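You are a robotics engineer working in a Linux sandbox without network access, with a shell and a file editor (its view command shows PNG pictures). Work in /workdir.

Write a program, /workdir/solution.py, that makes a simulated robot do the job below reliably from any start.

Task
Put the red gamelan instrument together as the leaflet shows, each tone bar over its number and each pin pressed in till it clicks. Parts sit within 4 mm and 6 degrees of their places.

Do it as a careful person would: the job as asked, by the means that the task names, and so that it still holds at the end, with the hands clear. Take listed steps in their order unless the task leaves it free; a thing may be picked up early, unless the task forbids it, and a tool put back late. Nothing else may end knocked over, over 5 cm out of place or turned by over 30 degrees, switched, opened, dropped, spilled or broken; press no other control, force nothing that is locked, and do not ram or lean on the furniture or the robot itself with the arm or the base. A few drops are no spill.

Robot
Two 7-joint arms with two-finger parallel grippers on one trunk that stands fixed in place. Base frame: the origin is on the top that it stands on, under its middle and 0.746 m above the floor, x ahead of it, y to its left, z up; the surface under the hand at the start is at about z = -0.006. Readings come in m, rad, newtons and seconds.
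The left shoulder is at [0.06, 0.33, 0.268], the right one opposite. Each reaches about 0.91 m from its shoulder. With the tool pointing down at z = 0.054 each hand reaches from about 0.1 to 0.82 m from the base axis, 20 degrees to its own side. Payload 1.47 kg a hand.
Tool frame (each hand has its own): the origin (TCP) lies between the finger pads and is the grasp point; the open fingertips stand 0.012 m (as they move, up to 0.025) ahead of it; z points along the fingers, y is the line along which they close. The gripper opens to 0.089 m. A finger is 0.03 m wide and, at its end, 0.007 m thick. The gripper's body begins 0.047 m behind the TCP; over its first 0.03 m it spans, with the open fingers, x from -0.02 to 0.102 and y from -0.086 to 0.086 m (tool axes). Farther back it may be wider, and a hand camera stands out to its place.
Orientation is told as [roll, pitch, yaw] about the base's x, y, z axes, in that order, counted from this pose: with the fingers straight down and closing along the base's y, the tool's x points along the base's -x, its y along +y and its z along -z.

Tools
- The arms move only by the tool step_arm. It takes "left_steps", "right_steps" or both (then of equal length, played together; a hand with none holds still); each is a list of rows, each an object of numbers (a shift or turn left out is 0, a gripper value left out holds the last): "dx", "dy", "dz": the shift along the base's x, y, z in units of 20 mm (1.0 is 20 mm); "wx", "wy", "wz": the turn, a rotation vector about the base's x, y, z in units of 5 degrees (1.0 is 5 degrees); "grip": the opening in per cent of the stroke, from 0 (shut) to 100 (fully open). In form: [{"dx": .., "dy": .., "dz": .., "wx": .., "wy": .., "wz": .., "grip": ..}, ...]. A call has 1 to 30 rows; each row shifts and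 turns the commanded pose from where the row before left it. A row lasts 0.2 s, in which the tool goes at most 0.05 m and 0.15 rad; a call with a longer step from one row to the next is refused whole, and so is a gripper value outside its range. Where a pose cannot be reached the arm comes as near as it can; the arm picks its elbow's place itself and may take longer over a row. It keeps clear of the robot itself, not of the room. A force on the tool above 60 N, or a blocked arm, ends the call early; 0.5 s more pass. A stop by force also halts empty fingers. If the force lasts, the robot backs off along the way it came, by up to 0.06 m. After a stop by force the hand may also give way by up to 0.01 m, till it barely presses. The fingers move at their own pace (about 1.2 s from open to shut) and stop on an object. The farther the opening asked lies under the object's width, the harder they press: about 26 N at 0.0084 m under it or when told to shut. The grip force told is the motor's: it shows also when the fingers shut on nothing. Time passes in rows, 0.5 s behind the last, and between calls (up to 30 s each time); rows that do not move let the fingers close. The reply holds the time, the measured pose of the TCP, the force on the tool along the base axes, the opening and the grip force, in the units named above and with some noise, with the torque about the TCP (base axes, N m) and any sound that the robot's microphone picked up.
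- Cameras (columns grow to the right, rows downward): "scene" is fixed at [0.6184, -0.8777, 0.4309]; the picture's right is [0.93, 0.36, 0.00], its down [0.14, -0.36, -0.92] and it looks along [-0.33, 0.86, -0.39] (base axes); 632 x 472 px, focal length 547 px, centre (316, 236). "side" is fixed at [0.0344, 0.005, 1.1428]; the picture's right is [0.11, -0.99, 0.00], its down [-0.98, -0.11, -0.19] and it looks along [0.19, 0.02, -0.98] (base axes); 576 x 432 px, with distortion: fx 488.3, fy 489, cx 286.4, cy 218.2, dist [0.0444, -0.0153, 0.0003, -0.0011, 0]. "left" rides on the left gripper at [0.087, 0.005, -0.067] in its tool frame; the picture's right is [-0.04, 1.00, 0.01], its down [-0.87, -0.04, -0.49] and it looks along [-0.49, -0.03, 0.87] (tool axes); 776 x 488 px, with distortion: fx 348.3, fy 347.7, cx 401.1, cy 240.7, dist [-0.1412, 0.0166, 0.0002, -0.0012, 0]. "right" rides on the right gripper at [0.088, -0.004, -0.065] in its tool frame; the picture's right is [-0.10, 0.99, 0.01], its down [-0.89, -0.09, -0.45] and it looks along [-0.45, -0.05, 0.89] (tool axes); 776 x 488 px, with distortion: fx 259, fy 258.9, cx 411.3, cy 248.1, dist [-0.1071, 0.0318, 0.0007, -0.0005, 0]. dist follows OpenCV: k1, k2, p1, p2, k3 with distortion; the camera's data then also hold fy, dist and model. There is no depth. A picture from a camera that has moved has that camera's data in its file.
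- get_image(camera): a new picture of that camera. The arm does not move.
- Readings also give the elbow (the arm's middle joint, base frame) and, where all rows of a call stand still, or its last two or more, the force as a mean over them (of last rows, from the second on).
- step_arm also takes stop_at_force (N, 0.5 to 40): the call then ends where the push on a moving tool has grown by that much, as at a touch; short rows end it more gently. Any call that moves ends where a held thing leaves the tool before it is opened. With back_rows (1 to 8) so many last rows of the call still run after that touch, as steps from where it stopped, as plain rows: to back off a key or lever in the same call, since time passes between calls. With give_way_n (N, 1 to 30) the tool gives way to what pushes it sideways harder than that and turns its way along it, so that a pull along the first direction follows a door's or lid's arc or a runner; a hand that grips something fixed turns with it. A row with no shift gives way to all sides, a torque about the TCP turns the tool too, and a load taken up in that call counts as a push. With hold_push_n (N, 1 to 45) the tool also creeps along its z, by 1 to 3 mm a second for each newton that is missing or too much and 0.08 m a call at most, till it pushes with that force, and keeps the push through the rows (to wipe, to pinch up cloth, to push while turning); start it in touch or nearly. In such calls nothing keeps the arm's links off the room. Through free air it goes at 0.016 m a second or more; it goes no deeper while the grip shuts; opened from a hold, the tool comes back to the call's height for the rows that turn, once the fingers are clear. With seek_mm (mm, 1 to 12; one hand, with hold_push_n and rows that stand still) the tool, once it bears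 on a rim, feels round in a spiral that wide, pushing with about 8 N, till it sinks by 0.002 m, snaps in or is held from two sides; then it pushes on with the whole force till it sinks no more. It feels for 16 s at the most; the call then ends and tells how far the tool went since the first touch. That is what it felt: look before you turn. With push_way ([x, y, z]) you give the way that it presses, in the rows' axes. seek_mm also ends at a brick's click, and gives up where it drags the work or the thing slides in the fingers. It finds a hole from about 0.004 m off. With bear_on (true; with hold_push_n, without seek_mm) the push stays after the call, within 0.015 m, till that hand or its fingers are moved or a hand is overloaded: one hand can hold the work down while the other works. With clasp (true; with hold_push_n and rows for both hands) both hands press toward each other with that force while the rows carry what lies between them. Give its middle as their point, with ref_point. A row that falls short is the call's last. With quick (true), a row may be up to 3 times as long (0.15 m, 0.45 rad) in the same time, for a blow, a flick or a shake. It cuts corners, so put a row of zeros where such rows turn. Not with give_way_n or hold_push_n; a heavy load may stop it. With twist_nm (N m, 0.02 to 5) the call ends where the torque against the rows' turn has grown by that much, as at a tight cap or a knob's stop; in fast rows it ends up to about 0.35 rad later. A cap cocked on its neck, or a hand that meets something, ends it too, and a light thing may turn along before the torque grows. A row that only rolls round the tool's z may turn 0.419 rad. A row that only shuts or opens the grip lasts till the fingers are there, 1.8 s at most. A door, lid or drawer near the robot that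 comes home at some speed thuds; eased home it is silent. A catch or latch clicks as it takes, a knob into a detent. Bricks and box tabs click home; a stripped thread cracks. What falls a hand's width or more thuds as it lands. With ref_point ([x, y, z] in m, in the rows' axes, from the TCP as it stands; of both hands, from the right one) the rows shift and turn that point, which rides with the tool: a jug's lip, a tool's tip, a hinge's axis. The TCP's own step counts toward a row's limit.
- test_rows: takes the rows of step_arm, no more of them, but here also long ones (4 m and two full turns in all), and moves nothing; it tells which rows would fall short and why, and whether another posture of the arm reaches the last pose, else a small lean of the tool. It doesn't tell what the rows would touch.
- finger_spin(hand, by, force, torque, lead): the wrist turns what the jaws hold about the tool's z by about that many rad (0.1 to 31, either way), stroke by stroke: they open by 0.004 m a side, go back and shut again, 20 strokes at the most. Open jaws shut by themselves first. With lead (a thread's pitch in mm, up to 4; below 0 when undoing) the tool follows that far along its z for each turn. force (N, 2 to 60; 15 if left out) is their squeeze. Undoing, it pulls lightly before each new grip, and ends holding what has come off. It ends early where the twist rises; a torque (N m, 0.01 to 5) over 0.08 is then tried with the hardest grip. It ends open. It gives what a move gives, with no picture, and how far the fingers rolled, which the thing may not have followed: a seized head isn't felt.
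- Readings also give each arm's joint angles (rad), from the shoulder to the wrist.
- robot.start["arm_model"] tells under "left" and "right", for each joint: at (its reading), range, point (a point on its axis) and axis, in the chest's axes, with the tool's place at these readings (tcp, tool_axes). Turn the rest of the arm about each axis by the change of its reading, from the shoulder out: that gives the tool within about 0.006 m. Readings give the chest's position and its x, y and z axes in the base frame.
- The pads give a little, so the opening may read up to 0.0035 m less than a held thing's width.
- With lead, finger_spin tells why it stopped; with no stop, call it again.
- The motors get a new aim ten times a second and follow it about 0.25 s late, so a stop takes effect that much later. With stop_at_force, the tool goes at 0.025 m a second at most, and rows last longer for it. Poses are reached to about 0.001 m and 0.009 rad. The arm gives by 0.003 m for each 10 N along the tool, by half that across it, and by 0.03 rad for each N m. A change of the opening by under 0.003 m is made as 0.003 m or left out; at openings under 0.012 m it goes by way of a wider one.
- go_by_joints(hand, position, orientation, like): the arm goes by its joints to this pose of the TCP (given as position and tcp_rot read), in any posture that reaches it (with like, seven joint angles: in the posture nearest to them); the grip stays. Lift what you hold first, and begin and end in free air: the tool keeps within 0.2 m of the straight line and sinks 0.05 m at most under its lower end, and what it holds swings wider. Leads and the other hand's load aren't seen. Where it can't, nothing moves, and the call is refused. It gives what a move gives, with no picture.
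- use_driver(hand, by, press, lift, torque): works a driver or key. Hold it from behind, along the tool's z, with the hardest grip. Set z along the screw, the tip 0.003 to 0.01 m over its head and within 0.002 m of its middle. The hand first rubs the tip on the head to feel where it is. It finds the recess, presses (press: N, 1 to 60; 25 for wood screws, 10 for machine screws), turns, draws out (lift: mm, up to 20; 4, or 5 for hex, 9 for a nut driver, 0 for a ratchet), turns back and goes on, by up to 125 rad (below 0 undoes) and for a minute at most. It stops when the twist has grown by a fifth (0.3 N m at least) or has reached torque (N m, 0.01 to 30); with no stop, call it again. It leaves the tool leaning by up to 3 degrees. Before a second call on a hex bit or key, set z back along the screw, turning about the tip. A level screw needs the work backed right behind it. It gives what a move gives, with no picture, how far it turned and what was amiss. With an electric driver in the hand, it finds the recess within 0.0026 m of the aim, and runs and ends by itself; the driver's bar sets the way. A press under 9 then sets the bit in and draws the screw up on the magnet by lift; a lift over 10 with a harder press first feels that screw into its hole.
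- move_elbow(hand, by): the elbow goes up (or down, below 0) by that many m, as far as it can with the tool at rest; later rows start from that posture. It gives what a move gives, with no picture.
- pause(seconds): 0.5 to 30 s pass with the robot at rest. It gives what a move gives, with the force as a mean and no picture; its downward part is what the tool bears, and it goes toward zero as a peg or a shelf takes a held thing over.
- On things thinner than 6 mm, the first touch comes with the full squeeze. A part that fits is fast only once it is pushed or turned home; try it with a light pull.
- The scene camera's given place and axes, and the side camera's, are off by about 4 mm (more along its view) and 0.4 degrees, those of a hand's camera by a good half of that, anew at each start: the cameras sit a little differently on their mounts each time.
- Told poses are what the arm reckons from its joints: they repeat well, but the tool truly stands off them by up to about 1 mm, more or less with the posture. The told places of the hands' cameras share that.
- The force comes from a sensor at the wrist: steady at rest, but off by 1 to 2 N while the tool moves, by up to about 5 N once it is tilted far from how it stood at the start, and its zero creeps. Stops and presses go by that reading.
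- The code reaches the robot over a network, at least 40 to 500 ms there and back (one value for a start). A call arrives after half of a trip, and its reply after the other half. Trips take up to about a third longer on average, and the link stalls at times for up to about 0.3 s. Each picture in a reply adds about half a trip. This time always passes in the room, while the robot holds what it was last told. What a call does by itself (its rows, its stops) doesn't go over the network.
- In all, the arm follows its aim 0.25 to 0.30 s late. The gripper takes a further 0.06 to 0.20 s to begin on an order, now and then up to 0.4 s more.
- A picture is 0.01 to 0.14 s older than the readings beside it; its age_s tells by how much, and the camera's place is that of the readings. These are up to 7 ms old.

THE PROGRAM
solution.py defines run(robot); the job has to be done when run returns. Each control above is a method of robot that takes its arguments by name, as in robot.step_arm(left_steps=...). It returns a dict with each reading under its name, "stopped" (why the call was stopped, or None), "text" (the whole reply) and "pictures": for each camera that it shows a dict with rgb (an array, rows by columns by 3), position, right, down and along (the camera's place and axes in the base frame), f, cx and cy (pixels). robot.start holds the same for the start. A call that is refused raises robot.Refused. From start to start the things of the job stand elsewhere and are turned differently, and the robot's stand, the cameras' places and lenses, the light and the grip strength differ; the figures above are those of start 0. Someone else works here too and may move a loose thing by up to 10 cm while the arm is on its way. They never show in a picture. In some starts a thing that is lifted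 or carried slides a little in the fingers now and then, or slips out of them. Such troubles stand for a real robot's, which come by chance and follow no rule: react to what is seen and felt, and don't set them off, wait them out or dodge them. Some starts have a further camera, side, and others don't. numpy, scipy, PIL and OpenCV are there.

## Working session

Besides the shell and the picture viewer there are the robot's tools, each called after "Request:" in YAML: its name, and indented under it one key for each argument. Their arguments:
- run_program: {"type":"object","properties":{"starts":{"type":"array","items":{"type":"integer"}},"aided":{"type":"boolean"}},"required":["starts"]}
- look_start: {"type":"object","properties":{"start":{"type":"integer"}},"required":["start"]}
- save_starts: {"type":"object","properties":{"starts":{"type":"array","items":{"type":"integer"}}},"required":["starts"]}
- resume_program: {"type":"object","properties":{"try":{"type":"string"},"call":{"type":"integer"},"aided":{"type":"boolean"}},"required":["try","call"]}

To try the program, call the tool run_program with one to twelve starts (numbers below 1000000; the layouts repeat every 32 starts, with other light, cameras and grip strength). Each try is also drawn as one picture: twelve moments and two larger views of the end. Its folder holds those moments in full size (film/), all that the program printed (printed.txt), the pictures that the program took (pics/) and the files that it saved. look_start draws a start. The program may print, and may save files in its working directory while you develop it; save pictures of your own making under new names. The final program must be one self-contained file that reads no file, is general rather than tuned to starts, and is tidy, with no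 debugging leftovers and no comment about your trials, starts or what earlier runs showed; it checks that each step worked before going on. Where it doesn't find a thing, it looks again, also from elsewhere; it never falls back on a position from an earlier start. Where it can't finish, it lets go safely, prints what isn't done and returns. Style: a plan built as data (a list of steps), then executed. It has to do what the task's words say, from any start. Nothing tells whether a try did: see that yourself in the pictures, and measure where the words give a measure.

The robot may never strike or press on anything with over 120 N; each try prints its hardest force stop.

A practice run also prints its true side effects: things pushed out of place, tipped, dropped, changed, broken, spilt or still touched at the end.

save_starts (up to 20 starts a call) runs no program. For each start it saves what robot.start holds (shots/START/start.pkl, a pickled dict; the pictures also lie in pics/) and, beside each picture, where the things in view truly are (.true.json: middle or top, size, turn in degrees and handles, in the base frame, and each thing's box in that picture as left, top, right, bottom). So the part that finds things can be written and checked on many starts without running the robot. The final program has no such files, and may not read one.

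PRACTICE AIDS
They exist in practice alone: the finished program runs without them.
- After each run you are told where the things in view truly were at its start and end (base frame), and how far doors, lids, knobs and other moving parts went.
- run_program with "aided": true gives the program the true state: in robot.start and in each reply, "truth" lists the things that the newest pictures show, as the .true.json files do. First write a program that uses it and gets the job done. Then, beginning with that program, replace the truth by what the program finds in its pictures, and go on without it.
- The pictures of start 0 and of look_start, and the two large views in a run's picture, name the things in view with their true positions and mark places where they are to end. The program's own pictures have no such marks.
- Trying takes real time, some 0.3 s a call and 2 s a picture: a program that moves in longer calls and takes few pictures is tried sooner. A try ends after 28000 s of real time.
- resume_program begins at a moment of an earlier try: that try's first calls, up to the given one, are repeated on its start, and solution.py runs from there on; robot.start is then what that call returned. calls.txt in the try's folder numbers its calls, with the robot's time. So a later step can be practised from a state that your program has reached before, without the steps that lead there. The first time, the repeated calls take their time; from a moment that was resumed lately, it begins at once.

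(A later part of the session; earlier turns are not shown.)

```bash
cd /workdir && cat src/50_room.py src/60_body.py
```

```text
# --------------------------------------------------------------------------
# The room
# --------------------------------------------------------------------------

WIDE = (30, 20, 14, 10, 6, 3)


def level_poses(xs, ys, z, degrees):
    x, y, yaw = combos(xs, ys, degrees)
    return pose(turn(EZ, yaw * DEGREE), np.c_[x, y, np.full_like(x, z)])


def locate(shape, views, frames, width):
    """The best of these poses of a large thing, slid on the level to where it matches."""
    frames = top_few(frames, shape.match(views[:3], frames, width), 5)
    frames, scores = shape.climb(views, frames, np.geomspace(width, 0.006, 12), LEVEL)
    if scores.max() < 0.25:
        raise Setback("the table, the trough or the leaflet is not in sight")
    return frames[scores.argmax()]


def trace(shape, views, frame, spread, reaches):
    """The frame, shifted, turned on the level and scaled to fit the edges; and their share."""
    def moved(params):
        return pose(turn(EZ, params[3]) @ frame[:3, :3] * (1 + params[4]), frame[:3, 3] + params[:3])

    params, share = fit_edges(views, lambda params, _: carry(moved(params), shape.segments), shape.paint.tint, spread, reaches)
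    return moved(params), share


class Room:
    """The furniture, and the trough with what is fitted to it. Till they are measured, narrow bounds hold."""

    def __init__(self):
        self.trough, self.table, self.page, self.scale, self.table_z = None, None, None, 1.0, 0.0
        self.space = Solid(box((-0.7, 0.64), (-0.8, 0.52), (-1, 2)))
        self.leaflet = Solid(np.concatenate([box((0.46, 1), (-1, 1), [0]), box((0.62, 1), (-1, 1), [0.29])]))
        self.camera_fixes, self.fitted = {}, {}

    @property
    def ceiling(self):
        """Nothing on the table but the leaflet reaches this high."""
        return self.table_z + 0.135 * self.scale

    @property
    def seated(self):
        return [Part(step.kind, self.place(step.seat)) for step in self.fitted.values()]

    @property
    def fixtures(self):
        return [self.leaflet] + [Solid(carry(self.trough, self.scale * corners)) for corners in trough_boxes()]

    @property
    def screens(self):
        """The solids that hide things from the cameras, once these are calibrated."""
        tops = [Solid(np.concatenate([part.corners, part.corners + 0.003 * EZ])) for part in self.seated]
        return self.fixtures[:2] + tops if self.camera_fixes else []

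    def gap(self, balls):
        return (np.minimum(-self.space.distance(balls[..., :3]), self.leaflet.distance(balls[..., :3])) - balls[..., 3]).min(-1)

    def on_table(self, points, margin=0.0):
        return (np.abs(carry(inv(self.table), points)[..., :2]) < np.array(TABLE_HALF) - margin).all(-1)

    def find_trough(self, views):
        frames = level_poses(np.arange(0.2, 0.46, 0.025), np.arange(-0.33, 0.34, 0.03), 0.05, np.arange(-122, -57, 8))
        rough = locate(TROUGH_TOP, views, frames, 0.025)
        scales, x, z = combos(np.arange(0.88, 1.13, 0.02), np.arange(-0.028, 0.029, 0.004), (-0.007, 0, 0.007))
        frames = rough @ pose(at=np.c_[x, 0 * x, z])
        best = TROUGH.match(views, frames @ pose(scales[:, None, None] * np.eye(3)), 0.005).argmax()
        self.trough, self.scale = frames[best], scales[best]
        self.fit_trough(views)

    def fit_trough(self, views):
        """Fits the trough's place and size together with how each hand camera truly sits."""
        def model(params, view):
            fix = nudge(params[5:].reshape(2, 6)[HANDS.index(view.camera)])
            trough = self.trough @ pose(turn(EZ, params[3]) * (self.scale + params[4]), params[:3])
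            return carry(view.frame @ inv(view.frame @ fix) @ trough, TROUGH.segments)

        spread = np.r_[0.01, 0.01, 0.01, 0.03, 0.03, np.tile([0.002, 0.002, 0.003, 0.005, 0.005, 0.005], 2)]
        params, share = fit_edges([v for v in views if v.camera in HANDS], model, TROUGH.paint.tint, spread, (8, 6, 4, 3, 2, 2))
        if share < 0.6:
            raise Setback("the trough does not show clearly")
        self.trough, self.scale = self.trough @ pose(turn(EZ, params[3]), params[:3]), self.scale + params[4]
        self.table_z = self.trough[2, 3] - TROUGH_HEIGHT * self.scale
        return nudge(params[5:].reshape(2, 6))

    def calibrate(self, views):
        """Finds each hand camera's true seat and, from the leaflet's white, its colour cast."""
        paper = carry(self.page, box(np.linspace(-0.19, 0.19, 20), np.linspace(0.01, 0.21, 10), [0.003]))
        for hand, fix in zip(HANDS, self.fit_trough(views)):
            own = [view for view in views if view.camera == hand]
            whites = np.concatenate([view.colour(paper[view.sees(paper)]) for view in own] + [np.ones((1, 3))])
            self.camera_fixes[hand] = fix, np.exp(PAPER - np.median(whites - whites.mean(1, keepdims=True), 0))
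            for view in own:
                view.correct(*self.camera_fixes[hand])

    def find_furniture(self, views):
        """The table, whose far edge and left end have walls near them, and the leaflet on its easel."""
        near = np.arange(-0.09, 0.1, 0.03)
        frames = level_poses(self.trough[0, 3] + near, self.trough[1, 3] + near, self.table_z, np.arange(-12, 13, 3))
        self.table, _ = trace(TABLE, views, locate(TABLE, views, frames, 0.04), (0.03, 0.03, 1e-5, 0.02, 1e-5), WIDE)
        self.space = Solid(carry(self.table, box((-1.1, TABLE_HALF[0] - 0.005), (-0.95, TABLE_HALF[1] + 0.08), (-1, 2))))
        feet = level_poses(np.arange(-0.2, 0.21, 0.02), np.arange(0.15, 0.36, 0.012), -0.05 * self.scale, np.arange(-16, 17, 4))
        frames = np.concatenate([self.trough @ feet @ pose(size * turn(EX, LEAFLET_SLOPE)) for size in (0.98, 1.06)])
        self.page, _ = trace(LEAFLET, views, locate(LEAFLET, views, frames, 0.025), (0.01, 0.01, 0.002, 0.02, 0.05), WIDE)
        face = carry(self.page, LEAFLET.segments[:, 0])
        back = face - 0.02 * unit(self.page[:3, 2] * [1, 1, 0])
        self.leaflet = Solid(np.concatenate([face, back, face - 0.02 * self.page[:3, 1], back * [1, 1, 0] - 0.02 * EZ]))

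    def place(self, frame):
        """A pose that is told in the trough's frame at scale 1, in the room."""
        return self.trough @ pose(frame[:3, :3], self.scale * frame[:3, 3])

    def follow_trough(self, views, reach=0.0):
        """Takes the trough to be where these views show it: about where it was, or within reach of that."""
        size, height = pose(self.scale * np.eye(3)), self.table_z + TROUGH_HEIGHT * self.scale
        frame = shifted(self.trough, (height - self.trough[2, 3]) * EZ) @ size
        if reach:
            near = np.arange(-reach, reach, 0.02)
            frame = locate(TROUGH_TOP, views, frame @ level_poses(near, near, 0, range(-30, 31, 6)), 0.02)
            frame, _ = trace(TROUGH, views, frame, (0.01, 0.01, 1e-5, 0.03, 1e-5), WIDE[2:])
        seen, share = trace(TROUGH, views, frame, (0.002, 0.002, 0.001, 0.005, 1e-5), (8, 5, 3, 2))
        if share < 0.4:
            raise Setback("the trough is not where it was")
        self.trough = seen @ inv(size)


def clutter_heights(views, cells, table_z, levels, part):
    """How high wood or brass may stand on each cell: up to where some view looks past both it and the part."""
    points = cells[..., None, :] + (table_z + levels)[:, None] * EZ
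    blocked = np.ones(points.shape[:-1], bool)
    for view in views:
        unsure, cover = points[blocked], np.zeros(view.size[::-1], np.float32)
        cover[tuple(np.clip(view.project(part.points).round().astype(int), 0, view.size - 1).T[::-1])] = 1
        cover = ndimage.grey_closing(cover, int(0.014 * view.focal[0] / norm(part.centre - view.eye)) + 1)
        warmth = cover + view.log @ np.float32(RED - (GREEN + BLUE) / 2)
        blocked[blocked] = ~view.sees(unsure) | (pick(warmth, view.project(unsure)) > 0.12)
        blocked = np.logical_and.accumulate(blocked, -1)
    return np.append(-FAR, levels + 0.003)[blocked.sum(-1)]


class Clutter:
    """The wooden stands and blocks round a part, as a field of distances. A bar lies above its rack."""
    CELL, HALF, TOP = 0.0025, 0.12, 0.1

    def __init__(self, room, part, fresh_views, old_views):
        self.origin = np.append(part.centre[:2] - self.HALF, room.table_z)
        steps, levels = np.arange(0, 2 * self.HALF, self.CELL), np.arange(0.006, 0.062, 0.004)
        cells = box(steps + self.origin[0], steps + self.origin[1], [0]).reshape(len(steps), len(steps), 3)
        fresh, old = (clutter_heights(views, cells, room.table_z, levels, part) for views in (fresh_views, old_views))
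        heights = np.minimum(fresh, np.maximum(old, 0.032))
        own = KDTree(part.points[:, :2]).query(cells[..., :2], distance_upper_bound=0.004)[0] < FAR
        trough = np.any([solid.distance(cells) < 0.003 for solid in room.fixtures[:2]], 0)
        heights[own | trough | isinstance(part.kind, Bar)] = -FAR
        full = heights[..., None] > np.arange(0, self.TOP, self.CELL)
        full[0, 0, 0] = True
        outside, inside = ndimage.distance_transform_edt(~full), ndimage.distance_transform_edt(full)
        self.field = self.CELL * np.where(full, 0.5 - inside, outside - 0.5)

    def distance(self, points):
        return ndimage.map_coordinates(self.field, np.moveaxis((points - self.origin) / self.CELL, -1, 0), order=1, cval=FAR)


# --------------------------------------------------------------------------
# Moving and looking
# --------------------------------------------------------------------------

NOWHERE, EMPTY = np.array([[FAR, FAR, FAR, 0]]), 0.0015


class Body:
    """The robot's controls. Moves through free air are checked against the room and the robot."""

    def __init__(self, robot, room):
        self.robot, self.room, self.now, self.heard = robot, room, robot.start, ""
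        self.arms = {hand: Arm(hand, robot.start) for hand in HANDS}
        self.loads, self.random = dict.fromkeys(HANDS), np.random.default_rng(0)
        self.mounts = {hand: inv(self.tool(hand)) @ self.look(hand).frame for hand in HANDS}

    def call(self, control, **arguments):
        widths = {hand: self.opening(hand) for hand, load in self.loads.items() if load}
        try:
            self.now = getattr(self.robot, control)(**arguments)
        except self.robot.Refused as refusal:
            raise NoWay(f"{control} was refused: {refusal}") from refusal
        self.heard += self.now.get("heard") or ""
        for hand, width in widths.items():
            if self.opening(hand) < max(0.7 * width, EMPTY) or f"({hand} hand): the held thing left" in (self.now["stopped"] or ""):
                raise Slip(f"the {self.loads[hand].kind.name} slipped")

    def tool(self, hand):
        rot = Rotation.from_euler("xyz", self.now[f"{hand}_tcp_rot"]).as_matrix()
        return pose(rot @ TOOL_DOWN, self.now[f"{hand}_position"])

    def joints(self, hand):
        return np.array(self.now[f"{hand}_joint angles"])

    def opening(self, hand):
        return np.clip(self.now[f"{hand}_gripper_width"], 0, STROKE)

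    def force(self, hand):
        return np.array(self.now[f"{hand}_contact_force"])

    def bulk(self, hand, q=None):
        """Balls round the arm's links, the hand and its load."""
        q = self.joints(hand)[None] if q is None else q
        balls, load = hand_balls(self.opening(hand)), self.loads[hand]
        if load:
            balls = np.concatenate([balls, np.c_[load.corners, np.full(8, MM)]])
        return np.concatenate([self.arms[hand].link_balls(q), place_balls(self.arms[hand].chain(q)[0], balls)], 1)

    def gap(self, hand, q, low=False):
        """How clear the postures are of all but the other arm; low leaves out the fingers and the clutter."""
        balls = self.bulk(hand, q)
        floating = balls[:, :13] if low else balls
        if low:
            balls = np.concatenate([balls[:, :13], balls[:, 19:27]], 1)
        own = np.minimum(ball_gap(balls[:, 12:], self.arms[hand].column), ball_gap(balls[:, 12:], balls[:, :5]))
        return np.min([self.room.gap(balls), (floating[..., 2] - floating[..., 3]).min(1) - self.room.ceiling,
                       ball_gap(balls, np.concatenate([MAST, self.arms[OTHER[hand]].berth])), own - (0.008 if low else 0.015)], 0)

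    def reach(self, hand, stages, low=False):
        """Postures for ways that pass through the stages' poses, and which ways are good."""
        q, good = self.arms[hand].solve(stages[0])
        good &= self.gap(hand, q) > 0.004
        postures = [q]
        for goals in stages[1:]:
            q = q.copy()
            if good.any():
                q[good], fine = self.arms[hand].solve(goals[good], q[good])
                good[good] = fine & (self.gap(hand, q[good], low) > 0.002) & (np.abs(q - postures[-1])[good].max(1) < 1.3)
            postures.append(q)
        return np.stack(postures, 1), good

    def effort(self, hand, postures):
        return np.abs(postures[:, 0] - self.joints(hand)).max(1) + 0.5 * np.abs(postures[:, :, 4]).max(1)

    def hover(self, tools, load=None):
        """The tool poses, raised till the hand and its load are over the clutter."""
        balls = place_balls(tools, hand_balls(STROKE))
        lowest = np.minimum((balls[..., 2] - balls[..., 3]).min(-1), tools[..., 2, 3] - 0.033)
        if load:
            lowest = np.minimum(lowest, carry(tools, load.corners)[..., 2].min(-1))
        return shifted(tools, np.maximum(self.room.ceiling + 0.016 - lowest, 0)[..., None] * EZ)

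    def leg_is_free(self, hand, starts, ends, mind_other):
        """For each leg: whether the joints can go straight, as go_by_joints asks, no nearer to things than its ends."""
        q = np.linspace(starts, ends, 21, axis=1)
        flat = q.reshape(-1, 7)
        gaps = self.gap(hand, flat)
        if mind_other:
            gaps = np.minimum(gaps, ball_gap(self.bulk(hand, flat), self.bulk(OTHER[hand])) - 0.05)
        gaps, way = gaps.reshape(q.shape[:2]), self.arms[hand].chain(flat)[0][:, :3, 3].reshape(len(q), -1, 3)
        return ((gaps.min(1) > np.minimum(gaps[:, [0, -1]].min(1) - 0.002, 0.002))
                & (way[..., 2].min(1) > way[:, [0, -1], 2].min(1) - 0.04)
                & (norm(way - np.linspace(way[:, 0], way[:, -1], 21, axis=1)).max(1) < 0.17))

    def route(self, hand, goal, mind_other):
        """Postures that lead to the goal, by way of up to two others."""
        start, arm = self.joints(hand), self.arms[hand]
        if self.leg_is_free(hand, start[None], goal[None], mind_other)[0]:
            return [goal]
        for spread, count in itertools.product((0.15, 0.3, 0.5, 0.8), (1, 2)):
            vias = np.linspace(start, goal, count + 2)[1:-1] if count == 1 else np.array([start, goal])
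            vias = vias + spread * (self.random.normal(size=(30, count, 7)) * [1, 1, 0, 1, 0.7, 0.7, 1] - [0, 1, 0, 0, 0, 0, 0])
            vias = np.clip(vias, arm.range[:, 0] + 0.15, arm.range[:, 1] - 0.15)
            ways = np.concatenate([np.tile(start, (30, 1, 1)), vias, np.tile(goal, (30, 1, 1))], 1)
            flat = vias.reshape(-1, 7)
            clear = (self.gap(hand, flat) > 0.02) & (flat[:, 3] > 0.75) & (np.abs(flat[:, 5]) > 0.35)
            if mind_other:
                clear &= ball_gap(self.bulk(hand, flat), self.bulk(OTHER[hand])) > 0.07
            ways = ways[clear.reshape(30, count).all(1)]
            for leg in range(count + 1):
                if len(ways):
                    ways = ways[self.leg_is_free(hand, ways[:, leg], ways[:, leg + 1], mind_other)]
            if len(ways):
                return list(ways[np.abs(np.diff(ways, axis=1)).max(2).sum(1).argmin(), 1:])
        raise NoWay(f"the {hand} arm finds no free way")

    def follow(self, hand, route):
        for q in route:
            tool = self.arms[hand].chain(q[None])[0][0]
            self.call("go_by_joints", hand=hand, position=tool[:3, 3].tolist(), like=q.tolist(),
                      orientation=Rotation.from_matrix(tool[:3, :3] @ TOOL_DOWN).as_euler("xyz").tolist())
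            if self.now["stopped"]:
                raise Setback(f"the {hand} arm was stopped: {self.now['stopped']}")

    def park(self, hand, clear_of=NOWHERE, sight=NOWHERE):
        """Folds the arm away over its own foot, clear of these balls and, if it can, of the line of sight."""
        arm = self.arms[hand]
        radius, angle, z = combos((0.22, 0.3), np.arange(-30, 151, 15) * DEGREE, (0.36, 0.56))
        places = arm.shoulder * [1, 1, 0] + radius[:, None] * heading(angle * np.sign(arm.shoulder[1])) + z[:, None] * EZ
        q, _ = arm.solve(pose(TOOL_DOWN, places))
        q[:, 6] = np.clip(self.joints(hand)[6], -2, 2)
        gaps = np.minimum(ball_gap(self.bulk(hand, q), clear_of), ball_gap(self.bulk(hand, q), self.bulk(OTHER[hand])))
        costs = (np.abs(angle - 0.7) + 2 * radius - z - 20 * np.minimum(gaps, 0.1) + FAR * (self.gap(hand, q) < 0.02)
                 - 8 * np.minimum(ball_gap(self.bulk(hand, q)[:, 8:], sight), 0.05))
        self.rise(hand)
        for goal in top_few(q[gaps > 0.015], -costs[gaps > 0.015], 8):
            with suppress(NoWay):
                return self.follow(hand, self.route(hand, goal, True))
        raise NoWay(f"the {hand} arm cannot get out of the way")

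    def travel(self, hand, postures, sight=NOWHERE):
        """Goes to the first posture, with the other arm out of the way of all of them and of the line of sight."""
        self.rise(hand)
        route = self.route(hand, postures[0], False)
        stops = np.array([self.joints(hand), *route, *postures[1:]])
        balls = self.bulk(hand, np.linspace(stops[:-1], stops[1:], 12).reshape(-1, 7)).reshape(-1, 4)
        other = self.bulk(OTHER[hand])[0]
        if ball_gap(other, balls) < 0.075 or ball_gap(other[8:], sight) < 0:
            self.park(OTHER[hand], balls, sight)
        self.follow(hand, route)

    def step(self, hand, twist, speed, **options):
        """Shifts and turns the tool's aim evenly; tells why it was stopped, if it was."""
        count = int(np.clip(np.ceil(max(norm(twist[:3]) / (0.2 * speed), norm(twist[3:]) / 0.11)), 1, 30))
        row = dict(zip(("dx", "dy", "dz", "wx", "wy", "wz"), (twist / np.repeat([0.02, 5 * DEGREE], 3) / count).tolist()))
        self.call("step_arm", **{f"{hand}_steps": [row] * count}, **options)
        return self.now["stopped"]

    def glide(self, hand, goal, speed=0.15, **options):
        return self.step(hand, twist_between(self.tool(hand), goal), speed, **options)

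    def move(self, hand, goal, speed=0.15, **options):
        """A glide that has to get through."""
        if self.glide(hand, goal, speed, **options):
            raise Setback(f"the {hand} hand was stopped: {self.now['stopped']}")

    def rise(self, hand):
        tool = self.tool(hand)
        goal = self.hover(tool, self.loads[hand])
        if goal[2, 3] > tool[2, 3] + 0.008:
            self.move(hand, goal)

    def grip(self, hand, opening):
        if abs(self.opening(hand) - opening) > 0.001:
            self.call("step_arm", **{f"{hand}_steps": [{"grip": float(np.clip(100 * opening / STROKE, 0, 100))}]})
        return self.opening(hand)

    def look(self, camera):
        """A new picture, with the robot, the trough and the leaflet marked as standing in its way."""
        solids, balls = list(self.room.screens), [MAST]
        for hand, arm in self.arms.items():
            solids += [Solid(carry(self.tool(hand), corners)) for corners in hand_boxes(self.opening(hand), 0.002)]
            bulk = self.bulk(hand)[0]
            balls += [arm.column, bulk[:13]] + [bulk[19:27]] * (hand != camera)
        view = View(camera, self.robot.get_image(camera=camera)["pictures"][camera], solids, np.concatenate(balls))
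        if camera in self.room.camera_fixes:
            view.correct(*self.room.camera_fixes[camera])
        return view

    def sweep(self, hands, target, offsets):
        """Pictures of the target from places near these offsets from it, by the hand that gets there best."""
        dx, dy, dz, roll = combos((0, -0.05, 0.05, -0.11, 0.11), (0, -0.06, 0.06, -0.13, 0.13), (0, 0.06), around(12))
        aside, options = np.c_[dx, dy, dz], []
        for hand in hands:
            eyes = target + np.array(offsets)[:, None] + aside
            tools = pose(axes(target - eyes, heading(roll)) @ turn(EX, -0.17), eyes) @ inv(self.mounts[hand])
            postures, good = self.reach(hand, tools)
            costs = (self.effort(hand, postures) + 40 * norm(aside) + self.random.random(len(good)) * 0.4
                     + 10 * max(norm((target - self.arms[hand].shoulder)[:2]), 0.45))
            options += [(costs[k], hand, postures[k], tools[:, k]) for k in top_few(np.flatnonzero(good), -costs[good], 2)]
        for _, hand, postures, tools in sorted(options, key=lambda option: option[0]):
            with suppress(NoWay):
                self.travel(hand, postures, np.linspace([*target, 0.12], [*(target + np.mean(offsets, 0)), 0.07], 5))
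                views = [self.look(hand)]
                for tool in tools[1:]:
                    self.move(hand, tool)
                    views.append(self.look(hand))
                return views
        raise NoWay("no camera gets a view of the place")
```

```bash
cd /workdir && cat src/70_stock.py src/80_planner.py
```

```text
# --------------------------------------------------------------------------
# Keeping track of the parts
# --------------------------------------------------------------------------

TILES = np.array([(-0.17, 0.14, 0), (-0.15, 0.42, 0), (0.17, 0.42, 0), (0.13, 0.14, 0)])
SIDE = {"left": np.array([1, 1, 1]), "right": np.array([1, -1, 1])}


class Stock:
    """Where the parts were last seen, and the looking that keeps this up to date."""

    def __init__(self, body, room):
        self.body, self.room = body, room
        self.loose, self.overviews = [], []

    def measure_room(self):
        """Finds the furniture and the trough, and takes pictures of the whole table."""
        body, room, views = self.body, self.room, []
        for hand in HANDS:
            views += body.sweep([hand], (0.31, 0.08, 0) * SIDE[hand] + self.jitter(0.02), [(0, 0.04, 0.5) * SIDE[hand]])
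        room.find_trough(views)
        views.append(body.look("scene"))
        room.find_furniture(views)
        for hand in HANDS[::-1]:
            x, y, z = room.trough[:3, 3]
            q, _ = body.arms[hand].solve(pose(TOOL_DOWN, [(x, np.clip(0.05 * SIDE[hand][1], y - 0.12, y + 0.12), z + 0.15)]))
            for q[0, 6] in np.copysign(1.9, body.joints(hand)[6]) * np.array([1, 0, -1]):
                body.travel(hand, q)
                views.append(body.look(hand))
            views += self.scan(TILES * SIDE[hand])
        room.calibrate(views)
        room.find_furniture(views)
        self.overviews = views[3:]
        for view in self.overviews:
            view.block(room.screens)

    def jitter(self, size):
        return self.body.random.uniform(-size, size, 3) * [1, 1, 0]

    def scan(self, tiles, height=0.38):
        """Pictures from above of these places, which are told from the trough's middle."""
        views = []
        for tile in tiles:
            with suppress(NoWay):
                views += self.body.sweep(HANDS, np.append(self.room.trough[:2, 3], self.room.table_z) + tile, [height * EZ])
        return views

    def take_stock(self, kind, views, tries, centre=np.zeros(3), radius=FAR):
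        """Brings what is known of this kind's family within the radius in line with the views."""
        def wanted(points):
            return (norm((points - centre)[..., :2]) < radius) & self.room.on_table(points)

        earlier = [part for part in self.loose if part.kind in kind.family and wanted(part.centre)]
        earlier = {part: near for part in earlier if (near := best_views(views, part.points, kind.view_count))}
        self.loose = [part for part in self.loose if part not in earlier]
        others = [Part(part.kind, part.frame) for part in self.loose + self.room.seated if part.kind in kind.family]
        again = [part.kind.polish(near, part.frame[None]) for part, near in earlier.items()]
        fresh = kind.family[len(kind.family) // 2].find(views, self.room.table_z, wanted, tries, others, again)
        self.loose += fresh
        return fresh

    def views_round(self, part):
        """Close pictures of the part from three sides; for a pin they go along the gaps between the things."""
        along, back = part.frame[:3, 1], self.room.trough[:3, 1]
        across = unit(np.cross(along, EZ) if abs(along[2]) < 0.7 else part.frame[:3, 2] * [1, 1, 0])
        across = self.room.trough[:3, 0] if isinstance(part.kind, Pin) else across
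        outward = back * np.sign(back @ (part.centre - self.room.trough[:3, 3]))
        offsets = -part.kind.view_spread * across, 0.03 * outward, part.kind.view_spread * across
        return self.body.sweep(HANDS, part.centre, [offset + 0.265 * EZ + self.jitter(0.01) for offset in offsets])

    def seek(self, kind, reluctance):
        """Looks till parts of this kind show clearly: where they were, round there, then all over the table."""
        sure, phantoms = kind.sure, [np.full(3, FAR)]
        for _ in range(40):
            leads = [part for part in self.loose
                     if part.kind is kind and (part.score > sure or norm((phantoms - part.centre)[:, :2]).min() > 0.04)]
            if not leads:
                if sure < kind.enough + 0.03:
                    break
                tiles = np.concatenate([TILES * SIDE[hand] for hand in HANDS])
                self.take_stock(kind, self.scan([tile + self.jitter(0.1) for tile in tiles for _ in range(2)], 0.3), 30)
                sure, phantoms = sure - 0.06, phantoms[:1]
                continue
            lead = min(leads, key=lambda part: reluctance(part) - 10 * min(part.score, sure))
            phantoms.append(lead.centre)
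            with suppress(NoWay):
                views = self.views_round(lead)
                clear = [part for part in self.take_stock(kind, views, 4, lead.centre, 0.07) if part.kind is kind and part.score > sure]
                if clear:
                    return clear, views
                if lead.score > sure:
                    self.take_stock(kind, views, 12, lead.centre, 0.2)
            if lead in self.loose:
                self.loose.remove(lead)
        raise Setback(f"no {kind.name} is in sight")

    def sits(self, step, views):
        """Whether the views show the step's part in its seat."""
        self.room.follow_trough(views)
        return step.kind.sits(views, self.room.place(step.seat))

    def inspect(self, step):
        """The same, from new pictures all round the seat; a trough that has been moved is found again."""
        views = self.views_round(Part(step.kind, self.room.place(step.seat)))
        with suppress(Setback):
            return self.sits(step, views)
        self.room.follow_trough(self.scan(box([0], (-0.12, 0, 0.12), [0]), 0.45), 0.13)
        return self.sits(step, self.views_round(Part(step.kind, self.room.place(step.seat))))

    def elbow_room(self, points):
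        """How far the bare table top reaches round each of the points."""
        steps = np.arange(-0.9, 0.9, 0.005)
        cells = box(steps, steps, [self.room.table_z]).reshape(len(steps), len(steps), 3)
        bare = np.any([view.sees(cells) & (view.colour(cells) @ (GREEN - RED) > 0.15) for view in self.overviews], 0)
        bare = ndimage.binary_closing(bare) & self.room.on_table(cells, 0.03)
        for part in self.loose:
            bare[tuple(np.searchsorted(steps[:-1], part.points[:, :2].T - 0.0025))] = False
        return ndimage.map_coordinates(0.005 * ndimage.distance_transform_edt(bare), (points[..., :2].T + 0.9) / 0.005, order=1).T


# --------------------------------------------------------------------------
# Choosing grasps and postures. Costs of NEVER or more rule an option out.
# --------------------------------------------------------------------------

NEVER, STANDOFF, LEAST_OPENING = 1000.0, 0.05, 0.0125
Way = namedtuple("Way", "cost hand grasp opening postures")
Goal = namedtuple("Goal", "cost tool postures")
Meeting = namedtuple("Meeting", "cost grasp postures")


def backed(tools, by):
    return tools @ pose(at=-by * EZ)


def lean(tools):
    return np.arccos(np.clip(-tools[..., 2, 2], -1, 1))


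def eased(width, margin=0.004):
    """The opening that leaves a margin on each side of this width."""
    return np.clip(width + 2 * margin, LEAST_OPENING, STROKE)


def cheapest(options, default=None):
    return min(options, key=lambda option: option[0], default=default)


def hands_gap(*grasps):
    """The gap between two hands, each given by its pose and by the width that it grips."""
    hands = [(tool, eased(width, 0.006)) for tool, width in grasps]
    gap = ball_gap(*(place_balls(tool, hand_balls(opening)[6:]) for tool, opening in hands))
    for (tool, opening), (other, other_opening) in itertools.permutations(hands):
        points = carry(inv(other) @ tool, hand_points(np.array([opening]))[0])
        gap = min(gap, *(Solid(corners).distance(points).min() for corners in hand_boxes(other_opening, 0)))
    return gap


class Planner:
    def __init__(self, body, room, stock):
        self.body, self.room, self.stock = body, room, stock
        self.misses, self.rests = [], []

    def crowding(self, tools, openings, part=None, clutter=None):
        """The cost of how near the hand comes to the table and to all things but the part."""
        points = carry(tools, hand_points(openings))
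        middle, far = tools[:, :3, 3].mean(0), np.full((1, 3), FAR)

        def distance_to(parts):
            cloud = np.concatenate([far] + [other.points for other in parts if other is not part])
            return np.minimum(KDTree(cloud).query(points, distance_upper_bound=0.02)[0].min(1) - MM, FAR)

        arms = self.body.arms.values()
        solids = [solid for solid in self.room.fixtures + sum((arm.foot for arm in arms), []) if solid.distance(middle) < 0.14]
        balls = [ball for ball in np.concatenate([MAST] + [arm.column for arm in arms]) if norm(ball[:3] - middle) < 0.16]
        fixed = np.min([distance_to(self.room.seated)] + [solid.distance(points).min(1) for solid in solids]
                       + [norm(points - ball[:3]).min(1) - ball[3] for ball in balls], 0)
        loose = distance_to(self.stock.loose)
        unsure = clutter.distance(points).min(1) if clutter else FAR
        floor = points[..., 2].min(1) - self.room.table_z
        return (NEVER * ((fixed < -MM) | (floor < 0.3 * MM)) + 4 * np.exp(-np.maximum(fixed, -MM) / 0.002)
                + 5 * np.exp(-loose / 0.0015) + 1.5 * np.exp(-np.maximum(unsure, -0.006) / 0.003))

    def descents(self, hand, tools, standoffs, load=None):
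        """Postures for coming down by way of the standoffs to the tool poses, and their costs."""
        postures, good = self.body.reach(hand, [self.body.hover(standoffs, load), standoffs, tools], low=True)
        return postures, NEVER * ~good + 0.1 * self.body.effort(hand, postures) + 1.5 * lean(tools)

    def landing(self, hand, kind, tool_in_part, width, seat):
        """The best way for a hand that holds a part like this to bring it down on the seat."""
        tools = seat @ kind.spins @ tool_in_part
        tools = tools[lean(tools) <= max(lean(tools).min(), 0.6)]
        postures, costs = self.descents(hand, tools, shifted(tools, STANDOFF * EZ), Part(kind, inv(tool_in_part)))
        costs = costs + self.crowding(tools, np.full(len(tools), eased(width)))
        costs = costs + isinstance(kind, Pin) * np.abs(tools[:, :3, 0] @ self.room.trough[:3, 0])
        return Goal(costs.min(), tools[costs.argmin()], postures[costs.argmin()])

    def fittings(self, hand, kind, seat, square_to=EX):
        """The grasps, closing square to that line, with which the hand gets a part to the seat; each with its landing."""
        grasps = kind.grasps[kind.grasps["use"] == FIT]
        askew = np.abs(grasps["tool"][:, :3, 1] @ square_to)
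        for grasp in sorted(grasps[askew < askew.min() + 0.01], key=lambda grasp: grasp["cost"]):
            goal = self.landing(hand, kind, grasp["tool"], grasp["width"], seat)
            if goal.cost < NEVER:
                yield grasp, goal

    def meeting(self, giver, kind, tool_in_part, width, seat):
        """The grasp with which the other hand takes the part over, and both hands' postures for that."""
        body, taker = self.body, OTHER[giver]
        fittings = ((grasp, goal) for grasp, goal in self.fittings(taker, kind, seat, tool_in_part[:3, 1])
                    if hands_gap((tool_in_part, width), (grasp["tool"], grasp["width"])) > MM)
        places = box((0.3, 0.38), (-0.1, 0, 0.1), self.room.table_z + np.array([0.185, 0.22, 0.28]))
        turns, options = pose(Rotation.random(4000, body.random).as_matrix()), [(NEVER, Meeting(NEVER, None, None))]
        for grasp, goal in itertools.islice(fittings, 2):
            holds = {giver: tool_in_part, taker: grasp["tool"]}
            ease = sum((turns @ hold)[:, :3, 2] @ ((0.15, -0.6, -0.8) * SIDE[hand]) for hand, hold in holds.items())
            frames = shifted(top_few(turns, ease, 30)[:, None], places).reshape(-1, 4, 4)
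            costs, postures = np.linspace(0, 0.5, len(frames)) + 10 * frames[:, 2, 3] + goal.cost, {}
            for hand, hold in holds.items():
                postures[hand], good = body.reach(hand, [backed(frames @ hold, STANDOFF), frames @ hold])
                costs += NEVER * ~good + 0.3 * body.effort(hand, postures[hand]) + 3 * (postures[hand][..., 5].min(1) < -0.2)
            for hand in holds:
                links, other = body.bulk(hand, postures[hand][:, 1])[:, :13], body.bulk(OTHER[hand], postures[OTHER[hand]][:, 1])
                costs += NEVER * (ball_gap(links, other) < 0.02)
            postures = {hand: q[costs.argmin()] for hand, q in postures.items()}
            options.append((costs.min(), Meeting(grasp["cost"] + goal.cost, grasp, postures)))
        return cheapest(options)[1]

    def pickups(self, part, use, clutter):
        """The ways to pick the part up for that use, the best first."""
        grasps = part.kind.grasps[part.kind.grasps["use"] == use]
        grasps = np.repeat(grasps[lean(part.frame @ grasps["tool"]) < 0.8], 2)
        tools, snug = part.frame @ grasps["tool"], np.arange(len(grasps)) % 2
        openings = eased(grasps["width"], np.where(snug, 0.003, 0.006))
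        costs, ways = grasps["cost"] + 0.4 * snug, []
        for miss in self.misses:
            turned = np.minimum(angle_between(tools, miss), angle_between(tools, miss @ HALF_TURN))
            costs += 2.5 * np.exp(-(norm(tools[:, :3, 3] - miss[:3, 3]) / 0.015) ** 2 - (turned / 0.4) ** 2)
        for batch in np.array_split(np.argsort(costs + 1.5 * lean(tools)), len(costs) // 400 + 1):
            bound = min([way.cost + 5 * (use == FIT) + 0.5 for way in ways], default=NEVER)
            if len(batch) and costs[batch].min() < bound:
                costs[batch] += self.crowding(tools[batch], openings[batch], part, clutter)
            batch = batch[costs[batch] < bound]
            for hand in HANDS if len(batch) else []:
                postures, extra = self.descents(hand, tools[batch], backed(tools[batch], STANDOFF))
                ways += [Way(costs[k] + more, hand, grasps[k], openings[k], q) for k, more, q in zip(batch, extra, postures) if more < NEVER]
        return sorted(ways, key=lambda way: way.cost)

    def choose(self, part, seat, clutter):
        """The best way to pick the part up so that it gets to the seat, or at least to a better place."""
        best, uses = Way(NEVER, *[None] * 4), [(FIT, 0, 120), (PASS, 0.5, 6)] * (seat is not None)
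        for use, trouble, tries in [*uses, (SHIFT, part.kind.shift_cost + 3 * len(self.rests), 1)]:
            patience = dict.fromkeys(HANDS, tries)
            for way in self.pickups(part, use, clutter) if trouble < best.cost else []:
                cost, hold = way.cost + trouble, (way.hand, part.kind, way.grasp["tool"], way.grasp["width"], seat)
                if cost < best.cost and patience[way.hand] > 0:
                    onward = 0 if use == SHIFT else (self.landing if use == FIT else self.meeting)(*hold).cost
                    patience[way.hand] -= 1 if onward >= NEVER else 6
                    if onward < NEVER:
                        best = cheapest([best, way._replace(cost=cost + min(onward, 4))])
        return best

    def resting_place(self, hand, load, attitude):
        """Where to set a load down, with the tool in that attitude: on the bare table, in reach of both hands."""
        tips = hand_points(np.array([self.body.opening(hand)]))[0]
        lowest = carry(pose(attitude), np.concatenate([load.points, tips]))[:, 2].min()
        tools = level_poses(np.arange(0.1, 0.7, 0.02), np.arange(-0.7, 0.7, 0.025), self.room.table_z - lowest, range(0, 360, 20))
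        tools = tools @ pose(attitude)
        footprint = np.concatenate([load.points[::len(load.points) // 30], box((-0.02, 0.02), (-0.035, 0, 0.035), [0.02])])
        room = self.stock.elbow_room(carry(tools, footprint)).min(1)
        spans = np.array([norm(tools[:, :2, 3] - arm.shoulder[:2]) for arm in self.body.arms.values()])
        costs = 0.08 / (room + MM) + 2 * spans.max(0) + np.minimum(60 * np.maximum(np.abs(spans - 0.46) - 0.21, 0), 4).sum(0)
        costs += NEVER * ((room < 0.004) | (np.abs(spans[HANDS.index(hand)] - 0.46) > 0.26))
        for shunned in [MAST[5], *self.rests]:
            costs += 3 * np.exp(-(norm(tools[:, :2, 3] - shunned[:2]) / 0.1) ** 2)
        best = np.argsort(costs)[np.unique(np.geomspace(200, 8000, 1500).astype(int)) - 200]
        postures, extra = self.descents(hand, tools[best], shifted(tools[best], STANDOFF * EZ), load)
        costs = costs[best] + extra
        return Goal(costs.min(), tools[best][costs.argmin()], postures[costs.argmin()])
```

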